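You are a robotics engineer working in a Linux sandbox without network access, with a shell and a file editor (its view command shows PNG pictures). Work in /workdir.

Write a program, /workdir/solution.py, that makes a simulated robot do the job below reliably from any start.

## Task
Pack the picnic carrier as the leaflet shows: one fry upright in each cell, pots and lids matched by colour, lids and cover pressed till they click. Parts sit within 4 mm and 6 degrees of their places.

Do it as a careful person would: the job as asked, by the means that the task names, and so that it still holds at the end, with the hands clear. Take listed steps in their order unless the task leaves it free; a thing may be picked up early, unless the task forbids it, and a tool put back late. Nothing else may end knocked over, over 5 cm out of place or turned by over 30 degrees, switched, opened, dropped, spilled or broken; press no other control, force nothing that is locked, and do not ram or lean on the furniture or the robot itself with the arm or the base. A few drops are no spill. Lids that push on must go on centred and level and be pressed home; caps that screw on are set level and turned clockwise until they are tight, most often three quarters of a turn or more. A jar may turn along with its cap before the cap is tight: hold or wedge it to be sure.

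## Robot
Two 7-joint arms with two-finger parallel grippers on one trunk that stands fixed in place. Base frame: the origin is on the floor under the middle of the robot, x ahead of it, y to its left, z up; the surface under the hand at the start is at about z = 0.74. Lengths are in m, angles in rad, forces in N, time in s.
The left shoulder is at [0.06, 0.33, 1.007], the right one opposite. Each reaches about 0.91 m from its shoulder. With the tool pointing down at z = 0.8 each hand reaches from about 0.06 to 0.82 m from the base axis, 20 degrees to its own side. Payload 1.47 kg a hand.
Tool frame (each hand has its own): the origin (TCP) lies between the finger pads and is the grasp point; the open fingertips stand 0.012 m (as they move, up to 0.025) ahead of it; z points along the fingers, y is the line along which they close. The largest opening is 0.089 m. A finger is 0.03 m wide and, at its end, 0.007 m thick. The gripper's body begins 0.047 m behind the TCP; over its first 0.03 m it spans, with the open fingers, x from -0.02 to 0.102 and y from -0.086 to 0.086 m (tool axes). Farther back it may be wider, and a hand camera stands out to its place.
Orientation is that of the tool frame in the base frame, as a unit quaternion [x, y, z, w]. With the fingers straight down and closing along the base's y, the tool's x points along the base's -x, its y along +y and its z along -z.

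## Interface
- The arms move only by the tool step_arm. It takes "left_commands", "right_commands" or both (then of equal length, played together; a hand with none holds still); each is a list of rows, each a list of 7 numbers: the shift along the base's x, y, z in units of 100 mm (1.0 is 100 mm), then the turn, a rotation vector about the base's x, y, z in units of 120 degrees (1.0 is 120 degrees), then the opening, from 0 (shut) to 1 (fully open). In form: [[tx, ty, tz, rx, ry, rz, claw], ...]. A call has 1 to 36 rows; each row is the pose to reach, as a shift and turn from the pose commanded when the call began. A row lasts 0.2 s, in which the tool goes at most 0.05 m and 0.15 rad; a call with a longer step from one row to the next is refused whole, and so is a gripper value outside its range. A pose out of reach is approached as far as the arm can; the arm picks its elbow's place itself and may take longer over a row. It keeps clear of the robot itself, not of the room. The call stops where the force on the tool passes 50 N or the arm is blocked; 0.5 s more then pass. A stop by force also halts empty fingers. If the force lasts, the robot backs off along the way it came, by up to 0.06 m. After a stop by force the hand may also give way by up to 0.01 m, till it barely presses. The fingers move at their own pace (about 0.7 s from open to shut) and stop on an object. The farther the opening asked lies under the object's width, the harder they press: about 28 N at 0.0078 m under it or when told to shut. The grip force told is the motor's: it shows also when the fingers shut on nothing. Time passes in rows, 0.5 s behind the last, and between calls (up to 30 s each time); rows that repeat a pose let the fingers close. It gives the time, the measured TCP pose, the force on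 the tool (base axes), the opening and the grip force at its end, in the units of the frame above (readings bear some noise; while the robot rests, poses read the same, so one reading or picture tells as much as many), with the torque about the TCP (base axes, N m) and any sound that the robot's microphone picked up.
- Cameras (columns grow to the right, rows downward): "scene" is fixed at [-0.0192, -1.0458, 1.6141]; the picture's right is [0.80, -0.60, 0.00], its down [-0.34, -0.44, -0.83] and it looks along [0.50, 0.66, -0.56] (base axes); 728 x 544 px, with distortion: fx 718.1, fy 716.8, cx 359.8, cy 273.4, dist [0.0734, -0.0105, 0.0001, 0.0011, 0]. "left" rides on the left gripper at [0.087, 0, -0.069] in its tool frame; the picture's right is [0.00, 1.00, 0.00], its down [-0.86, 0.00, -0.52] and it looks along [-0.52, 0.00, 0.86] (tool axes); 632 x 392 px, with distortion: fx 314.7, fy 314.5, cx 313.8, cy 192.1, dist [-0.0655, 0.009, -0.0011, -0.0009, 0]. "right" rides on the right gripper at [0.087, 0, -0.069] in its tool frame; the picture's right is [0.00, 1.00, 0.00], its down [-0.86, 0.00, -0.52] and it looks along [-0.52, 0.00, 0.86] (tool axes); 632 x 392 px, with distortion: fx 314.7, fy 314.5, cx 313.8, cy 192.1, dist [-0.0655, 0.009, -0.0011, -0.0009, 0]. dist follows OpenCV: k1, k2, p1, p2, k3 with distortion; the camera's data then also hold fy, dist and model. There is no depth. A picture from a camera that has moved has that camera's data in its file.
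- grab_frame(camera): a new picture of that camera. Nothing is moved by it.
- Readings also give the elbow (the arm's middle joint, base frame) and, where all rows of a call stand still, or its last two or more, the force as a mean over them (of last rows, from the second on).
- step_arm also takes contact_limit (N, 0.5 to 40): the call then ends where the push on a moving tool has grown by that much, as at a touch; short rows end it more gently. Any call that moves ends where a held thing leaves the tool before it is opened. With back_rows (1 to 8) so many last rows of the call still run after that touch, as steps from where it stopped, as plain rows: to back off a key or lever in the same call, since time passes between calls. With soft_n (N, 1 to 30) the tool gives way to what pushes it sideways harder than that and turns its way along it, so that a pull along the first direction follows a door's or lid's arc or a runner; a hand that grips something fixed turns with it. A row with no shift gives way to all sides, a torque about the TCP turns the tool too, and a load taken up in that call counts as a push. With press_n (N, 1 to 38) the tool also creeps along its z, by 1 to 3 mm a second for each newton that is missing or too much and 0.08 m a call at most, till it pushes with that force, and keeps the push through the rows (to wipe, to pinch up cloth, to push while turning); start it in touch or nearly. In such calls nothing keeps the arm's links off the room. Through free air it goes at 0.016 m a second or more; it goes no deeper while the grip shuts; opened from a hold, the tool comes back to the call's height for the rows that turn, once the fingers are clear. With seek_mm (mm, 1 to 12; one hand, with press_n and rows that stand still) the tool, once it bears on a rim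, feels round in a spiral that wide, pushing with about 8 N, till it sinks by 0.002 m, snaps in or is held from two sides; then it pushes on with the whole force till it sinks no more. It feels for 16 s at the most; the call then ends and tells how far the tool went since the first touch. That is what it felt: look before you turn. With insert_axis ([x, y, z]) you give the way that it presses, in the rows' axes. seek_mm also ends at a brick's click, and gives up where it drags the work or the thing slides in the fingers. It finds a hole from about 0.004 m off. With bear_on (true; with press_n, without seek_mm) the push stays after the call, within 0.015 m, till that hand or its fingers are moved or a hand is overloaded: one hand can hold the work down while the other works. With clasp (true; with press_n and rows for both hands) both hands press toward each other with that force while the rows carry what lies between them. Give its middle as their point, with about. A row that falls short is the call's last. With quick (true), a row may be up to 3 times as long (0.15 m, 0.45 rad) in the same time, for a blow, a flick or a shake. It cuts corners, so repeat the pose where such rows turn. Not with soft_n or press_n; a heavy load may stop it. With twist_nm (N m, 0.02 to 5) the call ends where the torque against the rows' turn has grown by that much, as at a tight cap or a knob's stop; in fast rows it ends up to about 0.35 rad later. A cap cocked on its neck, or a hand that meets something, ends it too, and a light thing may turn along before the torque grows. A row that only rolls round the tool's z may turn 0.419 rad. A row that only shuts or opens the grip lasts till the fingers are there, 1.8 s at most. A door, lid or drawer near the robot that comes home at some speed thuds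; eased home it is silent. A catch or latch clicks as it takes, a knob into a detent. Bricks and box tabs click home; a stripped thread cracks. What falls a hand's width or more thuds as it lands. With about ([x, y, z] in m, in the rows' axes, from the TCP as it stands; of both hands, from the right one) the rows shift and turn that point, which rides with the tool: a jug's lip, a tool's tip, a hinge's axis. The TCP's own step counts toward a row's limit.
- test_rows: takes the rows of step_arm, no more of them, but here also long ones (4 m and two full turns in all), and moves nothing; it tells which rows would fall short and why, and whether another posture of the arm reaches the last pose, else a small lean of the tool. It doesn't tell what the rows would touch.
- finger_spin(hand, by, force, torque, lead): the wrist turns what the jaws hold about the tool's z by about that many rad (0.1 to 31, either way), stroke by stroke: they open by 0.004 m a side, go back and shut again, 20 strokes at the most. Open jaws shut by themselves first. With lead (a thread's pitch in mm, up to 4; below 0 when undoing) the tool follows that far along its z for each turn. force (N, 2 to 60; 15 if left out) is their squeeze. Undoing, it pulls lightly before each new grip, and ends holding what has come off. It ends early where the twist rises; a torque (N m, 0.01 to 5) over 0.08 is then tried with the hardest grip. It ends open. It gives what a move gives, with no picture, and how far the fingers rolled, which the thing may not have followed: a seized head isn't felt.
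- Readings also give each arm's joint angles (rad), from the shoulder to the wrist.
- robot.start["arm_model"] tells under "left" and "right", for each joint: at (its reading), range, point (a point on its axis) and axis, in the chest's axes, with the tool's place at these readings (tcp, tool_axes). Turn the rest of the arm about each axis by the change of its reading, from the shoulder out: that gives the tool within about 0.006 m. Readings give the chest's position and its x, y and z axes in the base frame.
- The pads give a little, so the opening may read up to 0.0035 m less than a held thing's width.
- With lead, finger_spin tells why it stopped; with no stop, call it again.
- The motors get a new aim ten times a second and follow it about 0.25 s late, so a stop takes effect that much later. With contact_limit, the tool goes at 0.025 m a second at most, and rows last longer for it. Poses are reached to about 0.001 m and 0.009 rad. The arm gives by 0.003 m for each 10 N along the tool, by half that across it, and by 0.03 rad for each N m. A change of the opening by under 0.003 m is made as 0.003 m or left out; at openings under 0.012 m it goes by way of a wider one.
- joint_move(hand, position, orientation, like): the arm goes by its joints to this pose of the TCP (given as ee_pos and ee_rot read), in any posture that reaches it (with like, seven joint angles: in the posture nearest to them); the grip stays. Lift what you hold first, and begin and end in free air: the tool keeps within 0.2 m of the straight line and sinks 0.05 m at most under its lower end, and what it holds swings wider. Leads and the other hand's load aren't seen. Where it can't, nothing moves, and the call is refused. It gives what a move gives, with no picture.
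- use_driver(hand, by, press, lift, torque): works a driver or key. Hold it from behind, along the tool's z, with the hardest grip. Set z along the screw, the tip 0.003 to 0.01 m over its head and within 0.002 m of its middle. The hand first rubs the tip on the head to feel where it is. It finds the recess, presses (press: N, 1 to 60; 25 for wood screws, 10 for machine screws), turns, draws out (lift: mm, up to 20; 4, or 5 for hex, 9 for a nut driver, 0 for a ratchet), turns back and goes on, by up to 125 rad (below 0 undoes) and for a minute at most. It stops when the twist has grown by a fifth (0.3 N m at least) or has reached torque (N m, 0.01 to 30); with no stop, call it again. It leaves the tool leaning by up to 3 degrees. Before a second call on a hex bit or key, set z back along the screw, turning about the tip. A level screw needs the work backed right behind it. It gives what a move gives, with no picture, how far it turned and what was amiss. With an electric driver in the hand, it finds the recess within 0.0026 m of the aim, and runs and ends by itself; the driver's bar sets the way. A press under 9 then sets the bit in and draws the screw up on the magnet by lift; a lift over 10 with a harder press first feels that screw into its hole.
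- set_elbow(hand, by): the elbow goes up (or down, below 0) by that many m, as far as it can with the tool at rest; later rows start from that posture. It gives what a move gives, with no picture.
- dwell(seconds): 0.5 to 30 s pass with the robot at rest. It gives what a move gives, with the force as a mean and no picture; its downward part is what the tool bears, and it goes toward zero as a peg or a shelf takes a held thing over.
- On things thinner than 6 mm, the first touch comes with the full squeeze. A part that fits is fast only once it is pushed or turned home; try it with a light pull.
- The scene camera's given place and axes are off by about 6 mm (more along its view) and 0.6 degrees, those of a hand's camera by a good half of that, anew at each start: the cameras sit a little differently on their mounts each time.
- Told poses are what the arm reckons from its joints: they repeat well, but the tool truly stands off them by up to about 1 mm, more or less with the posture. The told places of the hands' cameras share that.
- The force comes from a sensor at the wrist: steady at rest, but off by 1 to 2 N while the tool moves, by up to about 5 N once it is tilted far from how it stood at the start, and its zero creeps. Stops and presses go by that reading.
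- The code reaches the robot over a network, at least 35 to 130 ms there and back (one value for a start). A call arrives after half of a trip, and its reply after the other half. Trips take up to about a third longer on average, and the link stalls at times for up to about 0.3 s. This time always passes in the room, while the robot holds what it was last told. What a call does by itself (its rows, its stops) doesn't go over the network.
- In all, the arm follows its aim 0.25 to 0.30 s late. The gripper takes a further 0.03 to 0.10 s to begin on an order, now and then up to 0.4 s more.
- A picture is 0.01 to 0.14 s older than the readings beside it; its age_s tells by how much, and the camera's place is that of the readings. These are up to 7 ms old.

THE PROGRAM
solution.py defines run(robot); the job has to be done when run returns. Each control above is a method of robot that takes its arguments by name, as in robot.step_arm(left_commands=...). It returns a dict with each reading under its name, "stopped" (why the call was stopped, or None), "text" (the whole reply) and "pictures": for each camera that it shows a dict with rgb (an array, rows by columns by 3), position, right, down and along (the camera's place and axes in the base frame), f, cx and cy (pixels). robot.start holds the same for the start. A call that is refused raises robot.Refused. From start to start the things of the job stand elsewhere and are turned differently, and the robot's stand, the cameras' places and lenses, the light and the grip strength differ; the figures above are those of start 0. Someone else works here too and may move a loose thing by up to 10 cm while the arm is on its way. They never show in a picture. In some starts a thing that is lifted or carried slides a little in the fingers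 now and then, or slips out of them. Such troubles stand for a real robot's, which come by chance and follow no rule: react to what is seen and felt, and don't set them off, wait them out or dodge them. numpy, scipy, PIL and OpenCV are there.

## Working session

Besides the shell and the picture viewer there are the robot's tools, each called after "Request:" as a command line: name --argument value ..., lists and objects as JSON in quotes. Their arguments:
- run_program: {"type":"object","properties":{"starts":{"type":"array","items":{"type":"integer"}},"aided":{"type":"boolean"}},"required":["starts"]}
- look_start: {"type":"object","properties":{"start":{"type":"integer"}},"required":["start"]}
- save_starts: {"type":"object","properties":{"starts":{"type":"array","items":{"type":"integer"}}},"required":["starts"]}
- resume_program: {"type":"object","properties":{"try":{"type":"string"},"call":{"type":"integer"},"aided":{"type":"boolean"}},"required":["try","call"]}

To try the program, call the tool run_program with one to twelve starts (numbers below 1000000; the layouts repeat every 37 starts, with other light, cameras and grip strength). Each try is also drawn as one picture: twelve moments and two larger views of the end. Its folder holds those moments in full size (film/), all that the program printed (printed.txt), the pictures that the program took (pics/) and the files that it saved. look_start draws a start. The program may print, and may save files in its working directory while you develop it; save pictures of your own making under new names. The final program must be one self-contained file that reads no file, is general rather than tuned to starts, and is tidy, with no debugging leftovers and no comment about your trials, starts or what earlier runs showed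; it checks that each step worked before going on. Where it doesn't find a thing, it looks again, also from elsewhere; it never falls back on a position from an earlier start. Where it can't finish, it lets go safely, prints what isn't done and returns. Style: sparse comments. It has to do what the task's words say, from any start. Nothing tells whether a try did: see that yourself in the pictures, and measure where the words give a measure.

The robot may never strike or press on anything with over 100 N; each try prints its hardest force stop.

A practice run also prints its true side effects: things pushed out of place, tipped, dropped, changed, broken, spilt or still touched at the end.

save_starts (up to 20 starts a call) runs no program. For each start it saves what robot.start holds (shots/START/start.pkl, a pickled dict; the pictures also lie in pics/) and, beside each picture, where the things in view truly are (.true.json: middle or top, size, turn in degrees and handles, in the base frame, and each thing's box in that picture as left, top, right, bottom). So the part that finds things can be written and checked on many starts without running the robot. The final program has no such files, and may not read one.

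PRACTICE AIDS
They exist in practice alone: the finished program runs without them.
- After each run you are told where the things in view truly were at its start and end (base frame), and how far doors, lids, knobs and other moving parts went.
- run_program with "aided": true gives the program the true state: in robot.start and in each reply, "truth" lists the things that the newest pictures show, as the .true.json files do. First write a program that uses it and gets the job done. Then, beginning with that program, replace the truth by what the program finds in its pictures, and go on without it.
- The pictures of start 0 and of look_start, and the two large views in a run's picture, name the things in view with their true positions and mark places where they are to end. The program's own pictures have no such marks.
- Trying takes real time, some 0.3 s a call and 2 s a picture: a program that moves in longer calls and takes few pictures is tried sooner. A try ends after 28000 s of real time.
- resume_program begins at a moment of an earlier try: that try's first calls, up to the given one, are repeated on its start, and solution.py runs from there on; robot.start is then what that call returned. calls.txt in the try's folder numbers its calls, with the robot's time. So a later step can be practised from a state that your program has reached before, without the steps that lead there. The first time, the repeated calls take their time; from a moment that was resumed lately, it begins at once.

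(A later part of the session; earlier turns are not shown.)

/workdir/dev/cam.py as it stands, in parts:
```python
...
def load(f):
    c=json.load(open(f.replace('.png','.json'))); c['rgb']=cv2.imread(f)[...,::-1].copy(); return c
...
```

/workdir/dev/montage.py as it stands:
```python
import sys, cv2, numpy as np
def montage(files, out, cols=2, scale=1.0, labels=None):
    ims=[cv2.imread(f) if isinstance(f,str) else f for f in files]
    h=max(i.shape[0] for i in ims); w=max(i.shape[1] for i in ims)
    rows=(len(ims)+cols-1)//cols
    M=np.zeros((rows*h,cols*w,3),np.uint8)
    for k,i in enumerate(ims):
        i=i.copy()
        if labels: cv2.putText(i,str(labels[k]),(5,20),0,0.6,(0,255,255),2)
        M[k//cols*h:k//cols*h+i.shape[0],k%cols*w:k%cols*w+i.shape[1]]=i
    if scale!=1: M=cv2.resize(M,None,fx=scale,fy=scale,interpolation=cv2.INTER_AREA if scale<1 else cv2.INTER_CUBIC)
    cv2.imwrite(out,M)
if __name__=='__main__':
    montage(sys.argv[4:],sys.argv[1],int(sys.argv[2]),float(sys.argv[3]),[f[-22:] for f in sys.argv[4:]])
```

View /workdir/tmp/m1.png

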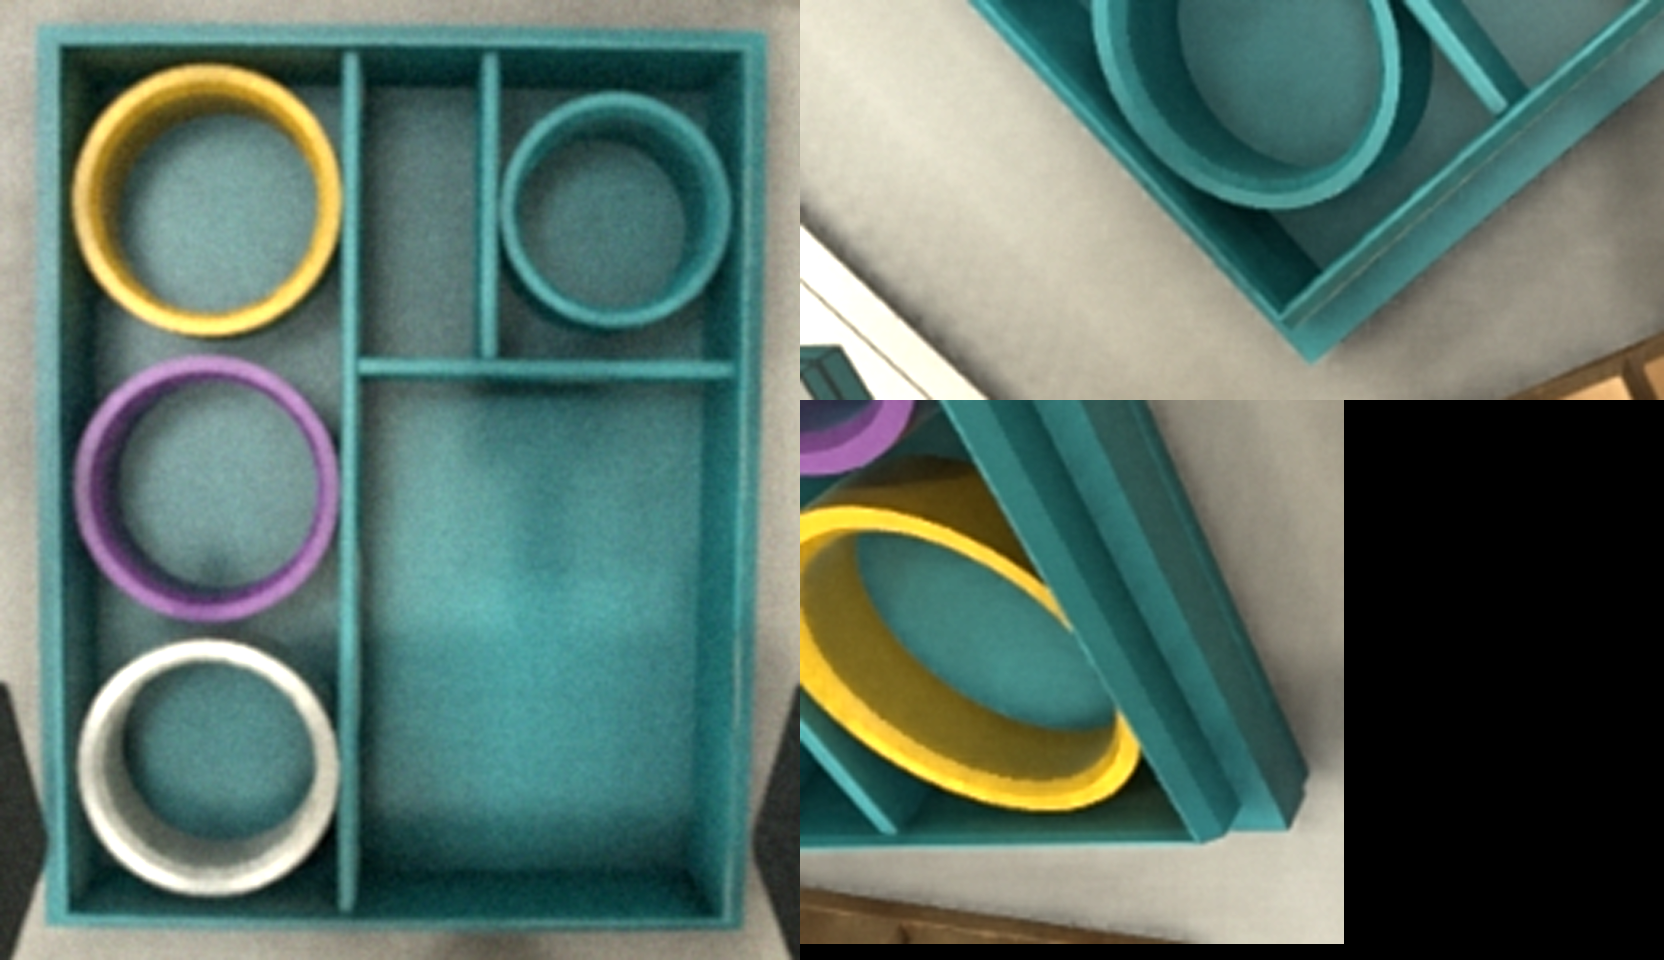

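```bash
cd /workdir; cat > dev/geo.py <<'E'
# dev-only: edge fitting with free shape parameters
import numpy as np, cv2, pickle
from scipy.spatial.transform import Rotation as Rot
from scipy.optimize import least_squares
from scipy.ndimage import map_coordinates
MOUNT={'left':np.zeros(6),'right':np.zeros(6)}
def campose(c,m=None):
    m=MOUNT[c['side']] if m is None else m
    R=np.array([c['right'],c['down'],c['along']],float).T
    u,_,vt=np.linalg.svd(R); R=u@vt
    return R@Rot.from_rotvec(m[:3]).as_matrix(), np.array(c['position'])+R@m[3:]
def proj(c,P,m=None):
    R,p=campose(c,m); q=(np.asarray(P)-p)@R
    x,y=q[...,0]/q[...,2],q[...,1]/q[...,2]; k1,k2,p1,p2,k3=c['dist']; r=x*x+y*y
    f=1+r*(k1+r*(k2+r*k3))
    return np.stack([c['f']*(x*f+2*p1*x*y+p2*(r+2*x*x))+c['cx'], c['fy']*(y*f+p1*(r+2*y*y)+2*p2*x*y)+c['cy']],-1)
def rays(c,uv):
    K=np.array([[c['f'],0,c['cx']],[0,c['fy'],c['cy']],[0,0,1.]])
    n=cv2.undistortPoints(np.array(uv,float).reshape(-1,1,2),K,np.array(c['dist'],float)).reshape(-1,2)
    return np.c_[n,np.ones(len(n))]@campose(c)[0].T
def onz(c,uv,z):
    d=rays(c,uv); p=campose(c)[1]
    return p+d*((z-p[2])/d[:,2])[:,None]
def tri(cs,uvs):
    A=np.zeros((3,3)); b=np.zeros(3)
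    for c,uv in zip(cs,uvs):
        d=rays(c,[uv])[0]; d/=np.linalg.norm(d); M=np.eye(3)-np.outer(d,d); A+=M; b+=M@campose(c)[1]
    X=np.linalg.solve(A,b)
    return X,[np.linalg.norm(proj(c,X)-uv).round(2) for c,uv in zip(cs,uvs)]
def line(a,b,n=12,m=0.08):
    a,b=np.array(a,float),np.array(b,float); t=np.linspace(m,1-m,n)[:,None]
    return np.c_[a+(b-a)*t,np.tile((b-a)/np.linalg.norm(b-a),(n,1))]
def rect(hx,hy,z,cx=0,cy=0,n=14):
    C=[(cx+hx,cy+hy,z),(cx-hx,cy+hy,z),(cx-hx,cy-hy,z),(cx+hx,cy-hy,z)]
    return np.vstack([line(C[i],C[(i+1)%4],n) for i in range(4)])
def circ(r,z,cx=0,cy=0,n=40):
    a=np.arange(n)*2*np.pi/n
    return np.c_[cx+r*np.cos(a),cy+r*np.sin(a),np.full(n,z),-np.sin(a),np.cos(a),np.zeros(n)]
def hidden(P,eye,solids):
    d=eye-P; L=np.linalg.norm(d,axis=1); d=d/L[:,None]; d[np.abs(d)<1e-9]=1e-9; out=np.zeros(len(P),bool)
    for s in solids:
        if s[0]=='b':
            lo,hi=np.array(s[1])+.15,np.array(s[2])-.15; a,b=(lo-P)/d,(hi-P)/d
            out|=np.maximum(np.minimum(a,b).max(1),0.3)<np.maximum(a,b).min(1)
        else:
            _,cx,cy,r,ri,z0,z1=s; a,b=(z0+.15-P[:,2])/d[:,2],(z1-.15-P[:,2])/d[:,2]
            t0,t1=np.maximum(np.minimum(a,b),0.3),np.maximum(a,b)
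            q=P[:,:2]-[cx,cy]; A=(d[:,:2]**2).sum(1); B=(q*d[:,:2]).sum(1)/A
            def iv(r):
                D=B*B-((q*q).sum(1)-r*r)/A; s=np.sqrt(np.maximum(D,0)); return -B-s,-B+s
            a,b=iv(r-.15); t0,t1=np.maximum(t0,a),np.minimum(t1,b); h=t0<t1
            if ri: a,b=iv(ri+.15); h&=~((a<=t0)&(b>=t1))
            out|=h
    return out
def feat(c):
    if 'F' not in c:
        c['F']=cv2.GaussianBlur(np.sqrt(c['rgb'].astype(np.float32)/255)*0+c['rgb'].astype(np.float32),(0,0),0.6)
        m=np.zeros(c['rgb'].shape[:2],np.uint8)
        cv2.fillPoly(m,[np.array([(165,243),(195,243),(212,305),(165,392),(45,392),(80,345),(110,340)]),np.array([(430,243),(465,243),(520,340),(550,350),(590,392),(465,392),(412,305)])],1)
        c['M']=m
    return c['F']
def measure(c,uv,n,R):
    F=feat(c); s=np.arange(-R-1,R+1.01,0.5); t=np.c_[-n[:,1],n[:,0]]
    pr=0
    for k in (-1.5,0,1.5):
        q=(uv[:,None]+s[None,:,None]*n[:,None]+k*t[:,None]).astype(np.float32)
        pr=pr+cv2.remap(F,q[...,0],q[...,1],cv2.INTER_CUBIC)/3
    g=np.linalg.norm(pr[:,2:]-pr[:,:-2],axis=2); s=s[1:-1]
    pk=(g[:,1:-1]>=g[:,:-2])&(g[:,1:-1]>g[:,2:]); sc=g[:,1:-1]*pk*np.exp(-0.5*(s[1:-1]/R)**2)
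    j=sc.argmax(1)+1; i=np.arange(len(j)); a,b,d=g[i,j-1],g[i,j],g[i,j+1]
    off=s[j]+0.25*(a-d)/np.minimum(a-2*b+d,-1e-6)
    return off,b*(sc.max(1)>0)
def world(E,pose):
    R=Rot.from_euler('z',pose[2],degrees=True).as_matrix(); t=np.array([pose[0],pose[1],pose[3]])/1000
    return E[:,:3]@R.T/1000+t,E[:,3:]@R.T,R,t
def fit(views,model,par,free,cal=(),radii=(6,4,3,2,1.5,1.5),thr=5,verbose=True,pre=None):
    """par: dict incl. x,y,yaw,z (mm,deg); model(par)->(dict of edges, solids)"""
    def build(p):
        E,S=model(p); return np.vstack(list(E.values())),S,np.concatenate([[k]*len(v) for k,v in E.items()])
    pose=lambda p:(p['x'],p['y'],p['yaw'],p['z'])
    for Rr in radii:
        E,S,names=build(par); W,T,R,t=world(E,pose(par)); obs=[]
        for c in views:
            feat(c); eye=(campose(c)[1]-t)@R*1000
            uv=proj(c,W); tg=proj(c,W+T*1e-4)-uv; tg/=np.linalg.norm(tg,axis=1)[:,None]+1e-12; n=np.c_[-tg[:,1],tg[:,0]]
            ok=~hidden(E[:,:3],eye,S)&(uv[:,0]>8)&(uv[:,0]<623)&(uv[:,1]>8)&(uv[:,1]<383)&((W-campose(c)[1])@campose(c)[0][:,2]>0.05)
            if pre: ok&=pre(E,names,eye)
            i=np.where(ok)[0]; i=i[c['M'][uv[i,1].astype(int),uv[i,0].astype(int)]==0]
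            if len(i)==0: continue
            off,g=measure(c,uv[i],n[i],Rr); k=g>thr; i=i[k]
            obs.append((c,i,uv[i]+n[i]*off[k,None],n[i],np.minimum(g[k]/20,1)**.5))
        def res(v,raw=False):
            p=dict(par); p.update(zip(free,v)); M=dict(MOUNT)
            for j,s in enumerate(cal): M[s]=v[len(free)+6*j:][:6]/1000
            W=world(build(p)[0],pose(p))[0]
            r=[((proj(c,W[i],M[c['side']])-m)*n).sum(1)*(1 if raw else w) for c,i,m,n,w in obs]
            if raw: return r
            return np.concatenate(r+[(v-v0)*0.02])
        v0=np.array([par[k] for k in free]+[x*1000 for s in cal for x in MOUNT[s]],float)
        o=least_squares(res,v0,loss='cauchy',f_scale=Rr/4,max_nfev=12,diff_step=None,x_scale=1.0)
        par.update(zip(free,o.x))
        for j,s in enumerate(cal): MOUNT[s]=o.x[len(free)+6*j:][:6]/1000
    r=res(o.x,True); nm=np.concatenate([names[i] for _,i,*_ in obs]); rr=np.concatenate(r)
    if verbose:
        print({k:round(float(par[k]),2) for k in free}); 
        for s in cal: print(s,(MOUNT[s]*1000).round(2))
        print('mad/view',[round(float(np.median(abs(x))),2) for x in r])
        print({k:(int((nm==k).sum()),round(float(np.median(abs(rr[nm==k]))),2)) for k in dict.fromkeys(nm)})
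    return par
def draw(c,model,par,box=None,scale=3,gain=1.4):
    E,S=model(par); E=np.vstack(list(E.values())); W,T,R,t=world(E,(par['x'],par['y'],par['yaw'],par['z']))
    uv=proj(c,W)[~hidden(E[:,:3],(campose(c)[1]-t)@R*1000,S)]
    if box is None: box=np.r_[np.clip(uv.min(0)-12,0,None),uv.max(0)+12].astype(int)
    im=cv2.resize(np.clip(c['rgb'][box[1]:box[3],box[0]:box[2],::-1]*gain,0,255).astype(np.uint8),None,fx=scale,fy=scale,interpolation=cv2.INTER_CUBIC)
    for p in (uv-box[:2]+.5)*scale-.5: cv2.circle(im,tuple((p*16).astype(int)),20,(0,0,255) if c['tag']!='holder' else (0,255,0),-1,cv2.LINE_AA,4)
    return im
def ortho(c,par,z,hx,hy,res=0.2,gain=1.4):
    X,Y=np.meshgrid(np.arange(-hx,hx,res),np.arange(hy,-hy,-res)); E=np.zeros((X.size,6)); E[:,0]=X.ravel(); E[:,1]=Y.ravel(); E[:,2]=z
    uv=proj(c,world(E,(par['x'],par['y'],par['yaw'],par['z']))[0]).astype(np.float32)
    return np.clip(cv2.remap(c['rgb'][...,::-1].astype(np.float32),uv[:,0].reshape(X.shape),uv[:,1].reshape(X.shape),cv2.INTER_CUBIC)*gain,0,255).astype(np.uint8)
E
cat > dev/m_base.py <<'E'
import sys; sys.path.insert(0,'dev')
from geo import *
from montage import montage
P=pickle.load(open('dev/close0.pkl','rb'))
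V=[c for c in P if c['tag']=='base']
def m1(p):
    E={}
    for k in (-1,0,1): E[f'ring{k}']=circ(p['ro'],p['rz'],k*p['pitch'],p['ry'])
    E['foot']=rect(91,72,0)
    S=[('b',(-91,-72,0),(91,72,4))]
    for s in(-1,1):
        S+=[('b',(s*89-2,-72,0),(s*89+2,72,14)),('b',(-91,s*70-2,0),(91,s*70+2,14)),('b',(s*85.5-1,-67,0),(s*85.5+1,67,28)),('b',(-86,s*66.5-1,0),(86,s*66.5+1,28))]
    return E,S
par=dict(x=651,y=17,yaw=90,z=740,ro=26,rz=22,pitch=55,ry=38)
fit(V,m1,par,['x','y','yaw'],cal=['right','left'],radii=(10,8,6))
fit(V,m1,par,['x','y','yaw','ro','rz','pitch','ry'],cal=['right','left'],radii=(6,4,3,2,2))
pickle.dump((MOUNT,par),open('tmp/b.pkl','wb'))
montage([draw(V[i],m1,par,scale=2) for i in (0,3,5,10)],'tmp/m1.png',2)
E
time python3 dev/m_base.py
```

```text
{'x': 652.77, 'y': 18.31, 'yaw': 89.26}
right [ 4.9   6.9   1.   -1.38 -0.39 -6.02]
left [-22.48  14.84  24.09  -1.52  -3.86  -4.04]
mad/view [0.58, 0.5, 0.65, 0.48, 0.71, 0.95, 0.48, 0.36, 0.45, 1.18, 1.33]
{np.str_('ring-1'): (419, 0.57), np.str_('ring0'): (433, 0.64), np.str_('ring1'): (422, 0.53), np.str_('foot'): (122, 1.29)}
{'x': 651.11, 'y': 18.4, 'yaw': 89.42, 'ro': 26.02, 'rz': 23.58, 'pitch': 55.91, 'ry': 36.78}
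right [ 4.98  8.37  0.23 -1.72  0.45 -9.25]
left [12.67  5.81 13.85  0.89  5.04 -9.24]
mad/view [0.16, 0.16, 0.17, 0.13, 0.19, 0.16, 0.3, 0.12, 0.2, 0.27, 1.08]
{np.str_('ring-1'): (418, 0.19), np.str_('ring0'): (423, 0.16), np.str_('ring1'): (418, 0.2), np.str_('foot'): (109, 0.52)}
real	0m3.611s
user	0m4.881s
sys	0m0.228s
```

View /workdir/tmp/m1.png

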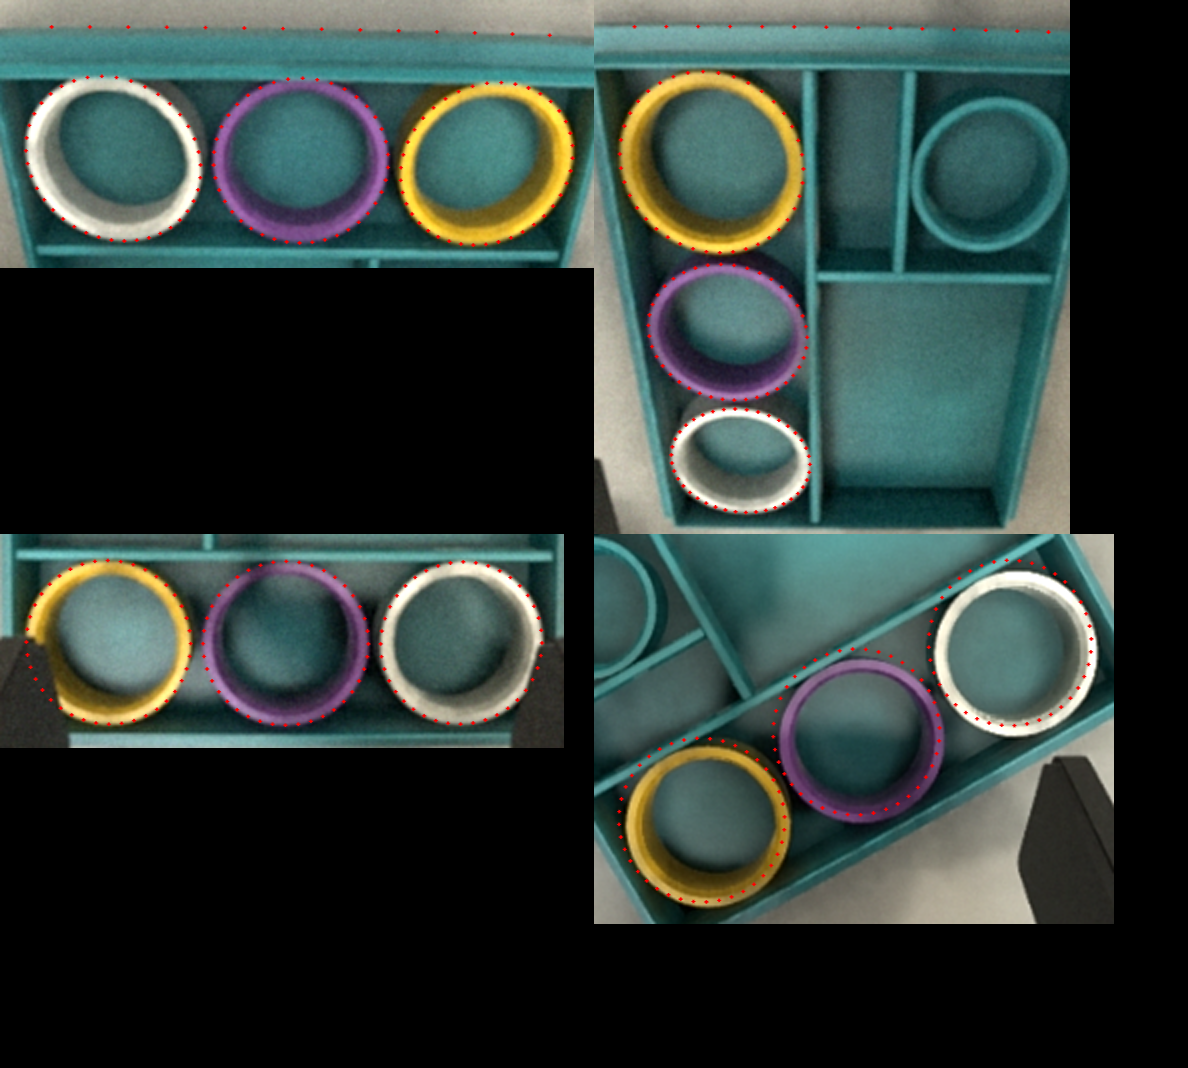

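```bash
cd /workdir; cat > dev/m_base.py <<'E'
import sys; sys.path.insert(0,'dev')
from geo import *
from montage import montage
P=pickle.load(open('dev/close0.pkl','rb'))
V=[c for c in P if c['tag']=='base' and c['side']=='right']
def m1(p):
    E={}
    for k in (-1,0,1): 
        E[f'ring{k}']=circ(p['ro'],p['rz'],k*p['pitch']+p['rx'],p['ry'])
        E[f'floor{k}']=circ(p['ri'],p['fz'],k*p['pitch']+p['rx'],p['ry'])
    E['foot']=rect(91,72,0)
    E['ledge']=rect(91,72,p['lz'])
    E['top']=rect(p['tx'],p['ty'],28)
    S=[('b',(-91,-72,0),(91,72,3))]
    for k in(-1,0,1): S.append(('c',k*p['pitch']+p['rx'],p['ry'],p['ro'],p['ri'],0,p['rz']))
    for s in(-1,1):
        S+=[('b',(s*88-3,-72,0),(s*88+3,72,p['lz'])),('b',(-91,s*69-3,0),(91,s*69+3,p['lz'])),('b',(s*(p['tx']+.8)-.8,-67,0),(s*(p['tx']+.8)+.8,67,28)),('b',(-86,s*(p['ty']+.8)-.8,0),(86,s*(p['ty']+.8)+.8,28))]
    return E,S
MOUNT['right']=np.array([4.98,8.37,0.23,-1.72,0.45,-9.25])/1000
par=dict(x=651.1,y=18.4,yaw=89.4,z=740,ro=26,rz=23.5,pitch=56,ry=36.8,rx=0,ri=23,fz=4,lz=14,tx=85,ty=66)
fit(V,m1,par,['x','y','yaw','ro','rz','pitch','ry','rx','ri','fz','lz','tx','ty'],cal=['right'],radii=(3,3,2,2,1.5,1.5))
pickle.dump((MOUNT,par),open('tmp/b.pkl','wb'))
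montage([draw(V[i],m1,par,scale=2.4) for i in (1,2)],'tmp/m1.png',2)
a=ortho(V[4],par,23.5,95,76); b=ortho(V[5],par,23.5,95,76)
for im in(a,b):
    for x in range(-90,91,10): cv2.line(im,(int((x+95)*5),0),(int((x+95)*5),760),(255,255,255) if x else (0,0,255),1) if 0 else None
m=cv2.imread('tmp/m1.png'); M=np.zeros((m.shape[0]+760,max(m.shape[1],1900),3),np.uint8); M[:760,:950]=a; M[:760,950:1900]=b; M[760:,:m.shape[1]]=m
cv2.imwrite('tmp/m1.png',M)
E
time python3 dev/m_base.py
```

```text
{'x': 652.05, 'y': 18.39, 'yaw': 89.39, 'ro': 25.6, 'rz': 23.48, 'pitch': 54.97, 'ry': 37.08, 'rx': -0.03, 'ri': 21.28, 'fz': 7.22, 'lz': 17.27, 'tx': 83.14, 'ty': 63.92}
right [ 6.26  7.59  0.52 -1.56  0.67 -5.79]
mad/view [0.27, 0.19, 0.28, 0.18, 0.23, 0.2, 0.24, 0.2, 0.26]
{np.str_('ring-1'): (339, 0.15), np.str_('floor-1'): (166, 0.24), np.str_('ring0'): (353, 0.15), np.str_('floor0'): (175, 0.25), np.str_('ring1'): (342, 0.19), np.str_('floor1'): (169, 0.24), np.str_('foot'): (83, 0.51), np.str_('ledge'): (326, 0.19), np.str_('top'): (466, 0.44)}
real	0m3.670s
user	0m5.481s
sys	0m0.348s
```

View /workdir/tmp/m1.png

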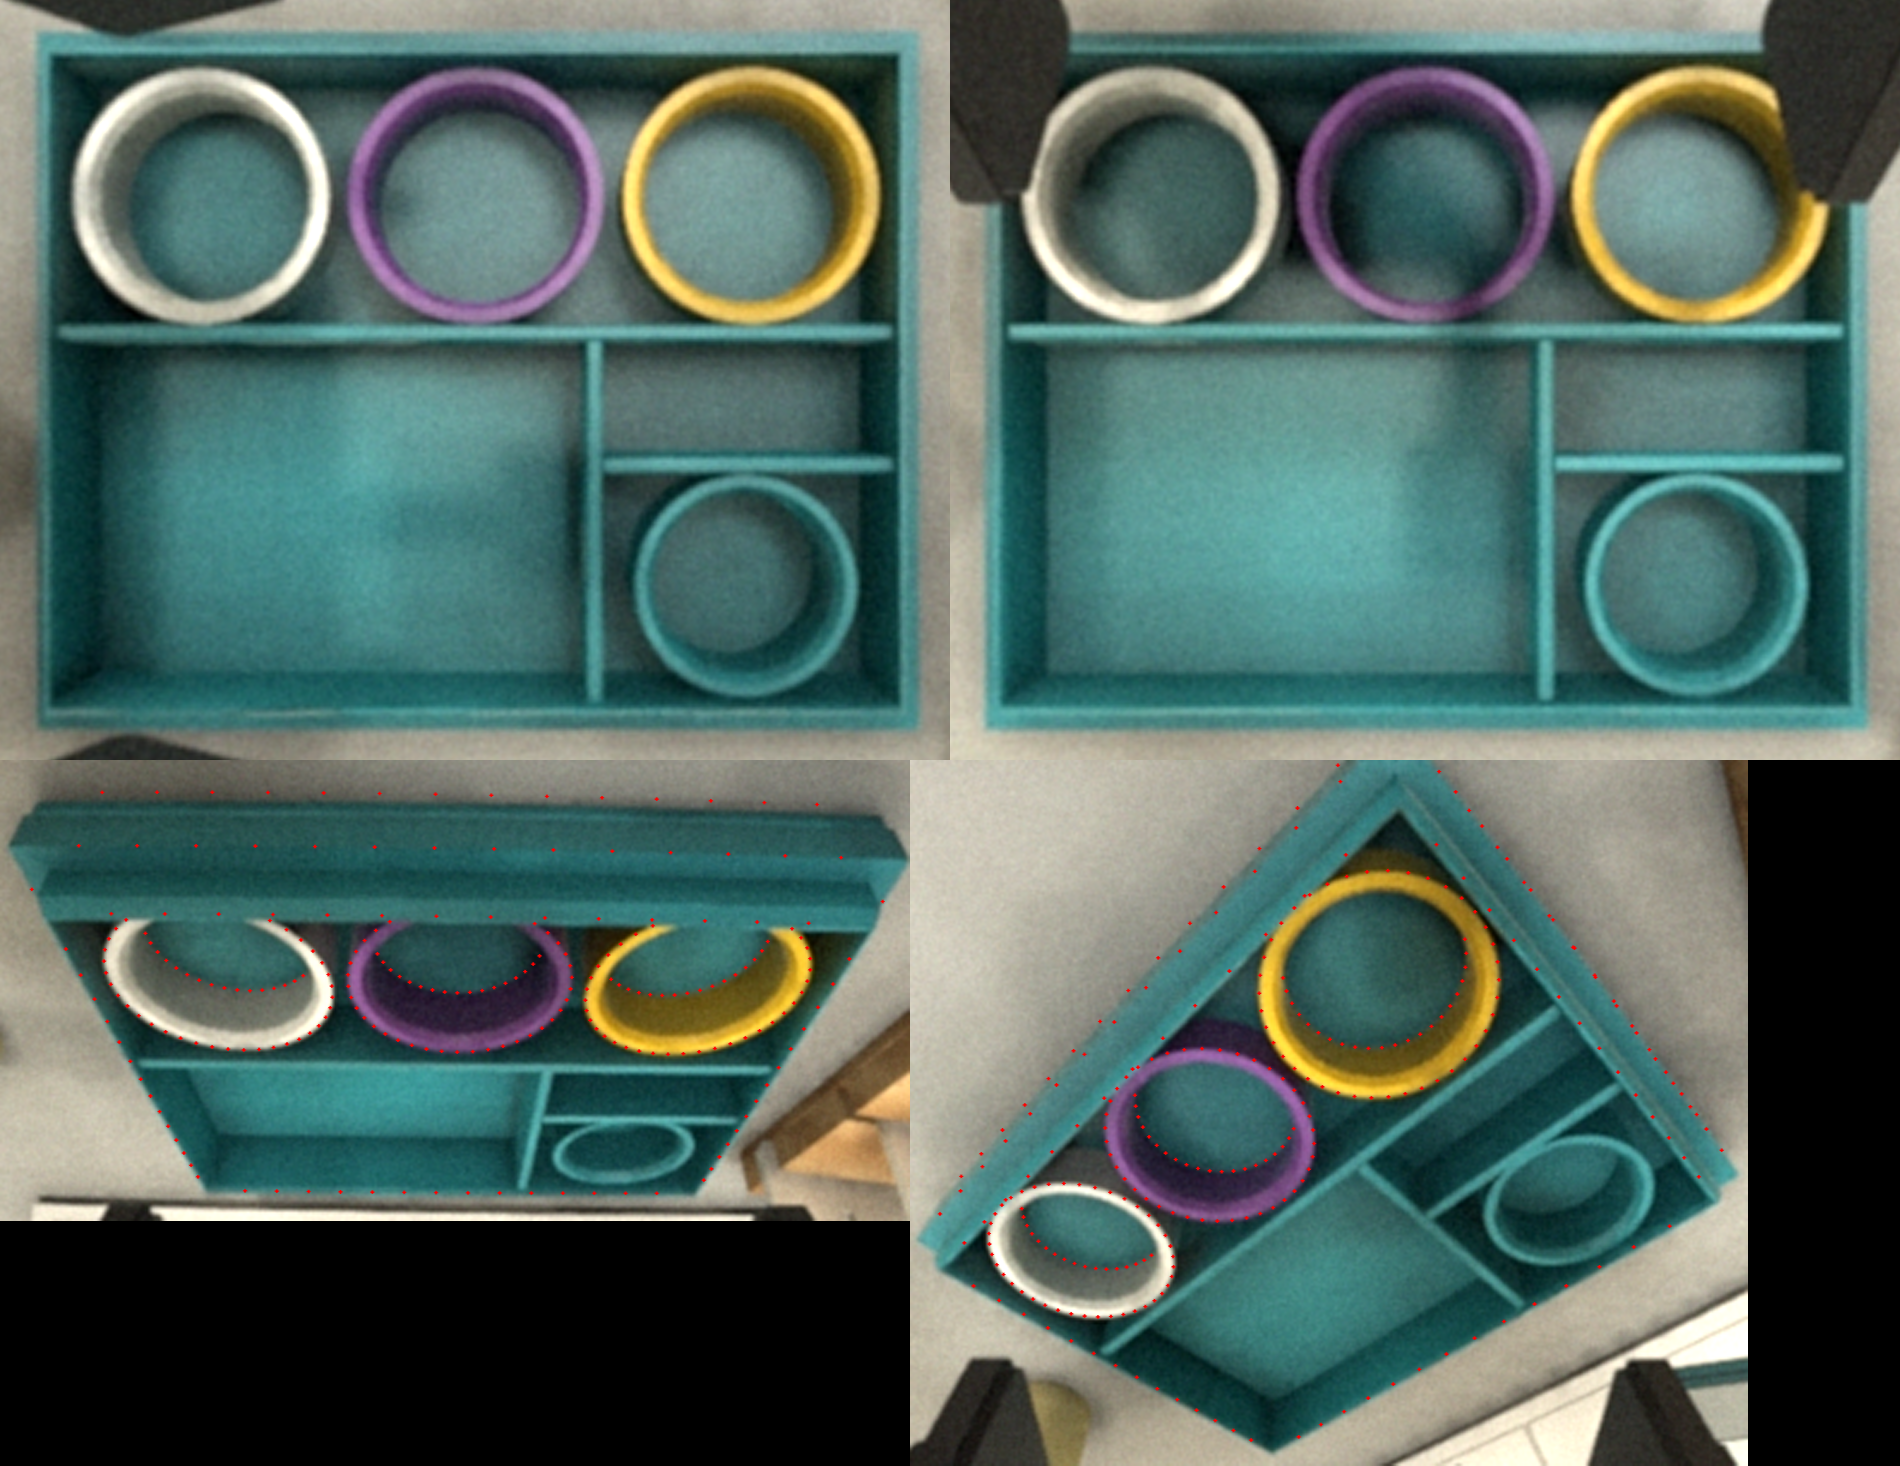

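```bash
cd /workdir; cat > dev/m_base.py <<'E'
import sys; sys.path.insert(0,'dev')
from geo import *
from montage import montage
P=pickle.load(open('dev/close0.pkl','rb'))
V=[c for c in P if c['tag']=='base' and c['side']=='right']
def m1(p):
    E={}; pz=p['pz']; w=p['pw']
    E['ring']=np.vstack([circ(p['ro'],p['rz'],k*p['pitch'],p['ry']) for k in(-1,0,1)])
    E['floor']=np.vstack([circ(p['ri'],p['fz'],k*p['pitch'],p['ry']) for k in(-1,0,1)])
    E['foot']=rect(91-p['fi'],72-p['fi'],p['f0'])
    E['ledge']=rect(p['lx'],p['ly'],p['lz'])
    E['top']=rect(p['tx'],p['tx']-19,p['tz'])
    E['p1']=np.vstack([line((-83,p['p1']+s*w,pz),(83,p['p1']+s*w,pz),20) for s in(-1,1)])
    E['p2']=np.vstack([line((p['p2']+s*w,-64,pz),(p['p2']+s*w,8,pz),10) for s in(-1,1)])
    E['p3']=np.vstack([line((26,p['p3']+s*w,pz),(83,p['p3']+s*w,pz),8) for s in(-1,1)])
    E['well']=circ(p['wo'],p['wz'],p['wx'],p['wy'])
    E['welli']=circ(p['wi'],p['wz']-p['wd'],p['wx'],p['wy'])
    E['infloor']=rect(p['ix'],p['ix']-19,p['fz'])
    S=[('b',(-89,-70,0),(89,70,3)),('c',p['wx'],p['wy'],p['wo'],p['wi'],0,p['wz']),('b',(-84,p['p1']-w,0),(84,p['p1']+w,pz)),('b',(p['p2']-w,-65,0),(p['p2']+w,10,pz)),('b',(24,p['p3']-w,0),(84,p['p3']+w,pz))]
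    for k in(-1,0,1): S.append(('c',k*p['pitch'],p['ry'],p['ro'],p['ri'],0,p['rz']))
    tx,ty=p['tx']+.8,p['tx']-19+.8
    for s in(-1,1):
        S+=[('b',(s*88-3,-72,4),(s*88+3,72,p['lz'])),('b',(-91,s*69-3,4),(91,s*69+3,p['lz'])),('b',(s*tx-.8,-ty,0),(s*tx+.8,ty,p['tz'])),('b',(-tx,s*ty-.8,0),(tx,s*ty+.8,p['tz']))]
    return E,S
MOUNT['right']=np.array([6.26,7.59,0.52,-1.56,0.67,-5.79])/1000
par=dict(x=652.05,y=18.4,yaw=89.4,z=740,ro=25.6,rz=23.5,pitch=55,ry=37.08,ri=21.3,fz=7.2,lz=17.3,lx=91,ly=72,tx=83,tz=29,fi=1.5,f0=1,pz=23.5,pw=1.5,p1=9.6,p2=23.8,p3=-16.6,wo=22.3,wi=18.5,wd=1,wz=23.5,wx=54,wy=-41,ix=83)
free=[k for k in par if k not in('z',)]
fit(V,m1,par,free,cal=['right'],radii=(2,2,2,1.5,1.5,1.5))
pickle.dump((MOUNT,par),open('tmp/b.pkl','wb'))
montage([draw(V[i],m1,par,scale=2.6) for i in (1,6)],'tmp/m1.png',2)
if __name__=='__main__':
    # hand-picked corner profile
    pass
E
time python3 dev/m_base.py
```

```text
{'x': 651.97, 'y': 18.36, 'yaw': 89.48, 'ro': 25.61, 'rz': 23.52, 'pitch': 55.0, 'ry': 37.04, 'ri': 21.26, 'fz': 7.38, 'lz': 17.18, 'lx': 91.09, 'ly': 72.09, 'tx': 82.33, 'tz': 29.5, 'fi': 1.13, 'f0': 1.17, 'pz': 22.26, 'pw': 1.41, 'p1': 9.95, 'p2': 24.21, 'p3': -16.91, 'wo': 21.98, 'wi': 17.98, 'wd': 2.52, 'wz': 25.42, 'wx': 53.56, 'wy': -40.56, 'ix': 82.05}
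right [ 2.98  8.18 -1.03 -1.68  0.03 -5.88]
mad/view [0.28, 0.18, 0.2, 0.18, 0.25, 0.19, 0.21, 0.16, 0.26]
{np.str_('ring'): (1008, 0.17), np.str_('floor'): (506, 0.22), np.str_('ledge'): (328, 0.17), np.str_('top'): (474, 0.21), np.str_('p1'): (295, 0.31), np.str_('p2'): (132, 0.28), np.str_('p3'): (110, 0.25), np.str_('well'): (352, 0.21), np.str_('welli'): (191, 0.32), np.str_('infloor'): (177, 0.23), np.str_('foot'): (27, 0.19)}
real	0m4.803s
user	0m7.435s
sys	0m0.149s
```

View /workdir/tmp/m1.png

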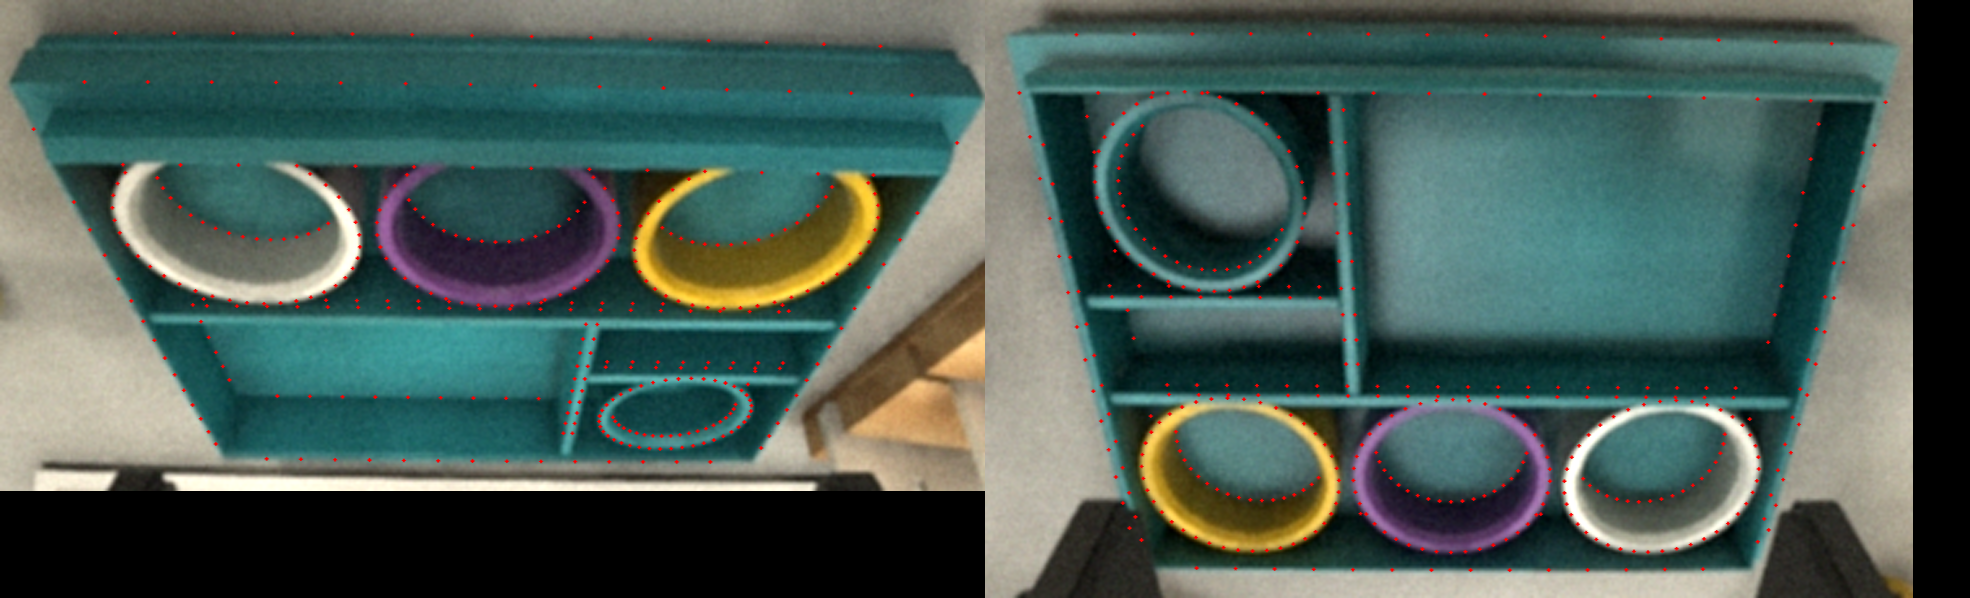

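```bash
cd /workdir; python3 - <<'E'
import re
s=open('dev/m_base.py').read()
s=s[:s.index("MOUNT['right']=")]+'''MOUNT['right']=np.array([2.98,8.18,-1.03,-1.68,0.03,-5.88])/1000
par=dict(x=651.97,y=18.36,yaw=89.48,z=741.4,ro=25.6,rz=22.1,pitch=55,ry=37.04,ri=21.3,fz=6,lz=15.8,lx=91,ly=72,tx=82.3,tz=28,fi=1.1,f0=0,pz=26,pw=1.4,p1=9.7,p2=23.6,p3=-16.6,wo=22,wi=18,wd=2.5,wz=24,wx=53.56,wy=-40.56,ix=82)
if __name__=='__main__':
    free=[k for k in par if k not in('tz','f0')]
    fit(V,m1,par,free,cal=['right'],radii=(2,2,1.5,1.5,1.5))
    pickle.dump((MOUNT,par),open('tmp/b.pkl','wb'))
    montage([draw(V[i],m1,par,scale=2.6) for i in (1,6)],'tmp/m1.png',2)
'''
open('dev/m_base.py','w').write(s)
E
python3 dev/m_base.py
cat > dev/m_holder.py <<'E'
import sys; sys.path.insert(0,'dev')
from geo import *
from montage import montage
P=pickle.load(open('dev/close0.pkl','rb'))
V=[c for c in P if c['tag']=='holder']
def m0(p):
    hx,hy,w=p['hx'],p['hy'],p['w']
    E={'top':rect(hx,hy,50,n=20),'foot':rect(hx,hy,0,n=20)}
    if p['inner']: E['in']=rect(hx-w,hy-w,50,n=20)
    E['vert']=np.vstack([line((a*hx,b*hy,0),(a*hx,b*hy,50)) for a in(-1,1) for b in(-1,1)])
    S=[('b',(-hx,-hy,0),(hx,hy,3))]
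    for s in(-1,1): S+=[('b',(s*(hx-w/2)-w/2,-hy,0),(s*(hx-w/2)+w/2,hy,50)),('b',(-hx,s*(hy-w/2)-w/2,0),(hx,s*(hy-w/2)+w/2,50))]
    return E,S
par=dict(x=492,y=139,yaw=144,z=740,hx=51,hy=34.5,w=2.5,inner=0)
fit(V,m0,par,['x','y','yaw'],cal=['left'],radii=(14,10,8,6,4,3))
par['inner']=1
fit(V,m0,par,['x','y','yaw','z','hx','hy','w'],cal=['left'],radii=(2,2,1.5,1.5))
pickle.dump((MOUNT,par),open('tmp/h.pkl','wb'))
montage([ortho(V[6],par,44,56,40,0.125,2.),ortho(V[0],par,44,56,40,0.125,2.),cv2.resize(np.clip(V[3]['rgb'][100:270,195:425,::-1]*2.2,0,255).astype(np.uint8),None,fx=3.8,fy=3.8,interpolation=cv2.INTER_CUBIC),cv2.resize(np.clip(V[2]['rgb'][100:270,205:435,::-1]*2.2,0,255).astype(np.uint8),None,fx=3.8,fy=3.8,interpolation=cv2.INTER_CUBIC)],'tmp/m1.png',2)
E
python3 dev/m_holder.py
```

```text
{'x': 651.97, 'y': 18.36, 'yaw': 89.5, 'z': 741.6, 'ro': 25.67, 'rz': 21.95, 'pitch': 55.13, 'ry': 37.13, 'ri': 21.31, 'fz': 5.78, 'lz': 15.61, 'lx': 91.3, 'ly': 72.26, 'tx': 82.49, 'fi': 0.27, 'pz': 25.42, 'pw': 1.43, 'p1': 9.66, 'p2': 23.63, 'p3': -16.53, 'wo': 22.03, 'wi': 18.02, 'wd': 2.54, 'wz': 23.86, 'wx': 53.69, 'wy': -40.66, 'ix': 82.22}
right [ 2.93  8.4  -1.39 -1.71  0.05 -6.38]
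mad/view [0.27, 0.2, 0.19, 0.18, 0.24, 0.2, 0.21, 0.17, 0.28]
{np.str_('ring'): (993, 0.16), np.str_('floor'): (507, 0.22), np.str_('foot'): (96, 0.59), np.str_('ledge'): (327, 0.18), np.str_('top'): (472, 0.22), np.str_('p1'): (356, 0.29), np.str_('p2'): (180, 0.23), np.str_('p3'): (142, 0.26), np.str_('well'): (348, 0.22), np.str_('welli'): (191, 0.32), np.str_('infloor'): (173, 0.23)}
{'x': 492.05, 'y': 138.68, 'yaw': 142.38}
left [-38.78 -13.86  23.53   4.42  -8.49  -7.18]
mad/view [1.23, 0.84, 0.57, 0.47, 0.66, 0.46, 1.01, 0.9]
{np.str_('top'): (640, 0.6), np.str_('foot'): (200, 0.5), np.str_('vert'): (183, 1.11)}
{'x': 491.88, 'y': 138.79, 'yaw': 142.25, 'z': 742.23, 'hx': 51.53, 'hy': 34.76, 'w': 2.13}
left [-42.24 -20.81  21.72   5.92  -7.9   -9.66]
mad/view [0.37, 0.45, 0.54, 0.29, 0.75, 0.22, 0.28, 0.55]
{np.str_('top'): (594, 0.47), np.str_('in'): (452, 0.42), np.str_('foot'): (199, 0.34), np.str_('vert'): (163, 0.52)}
```

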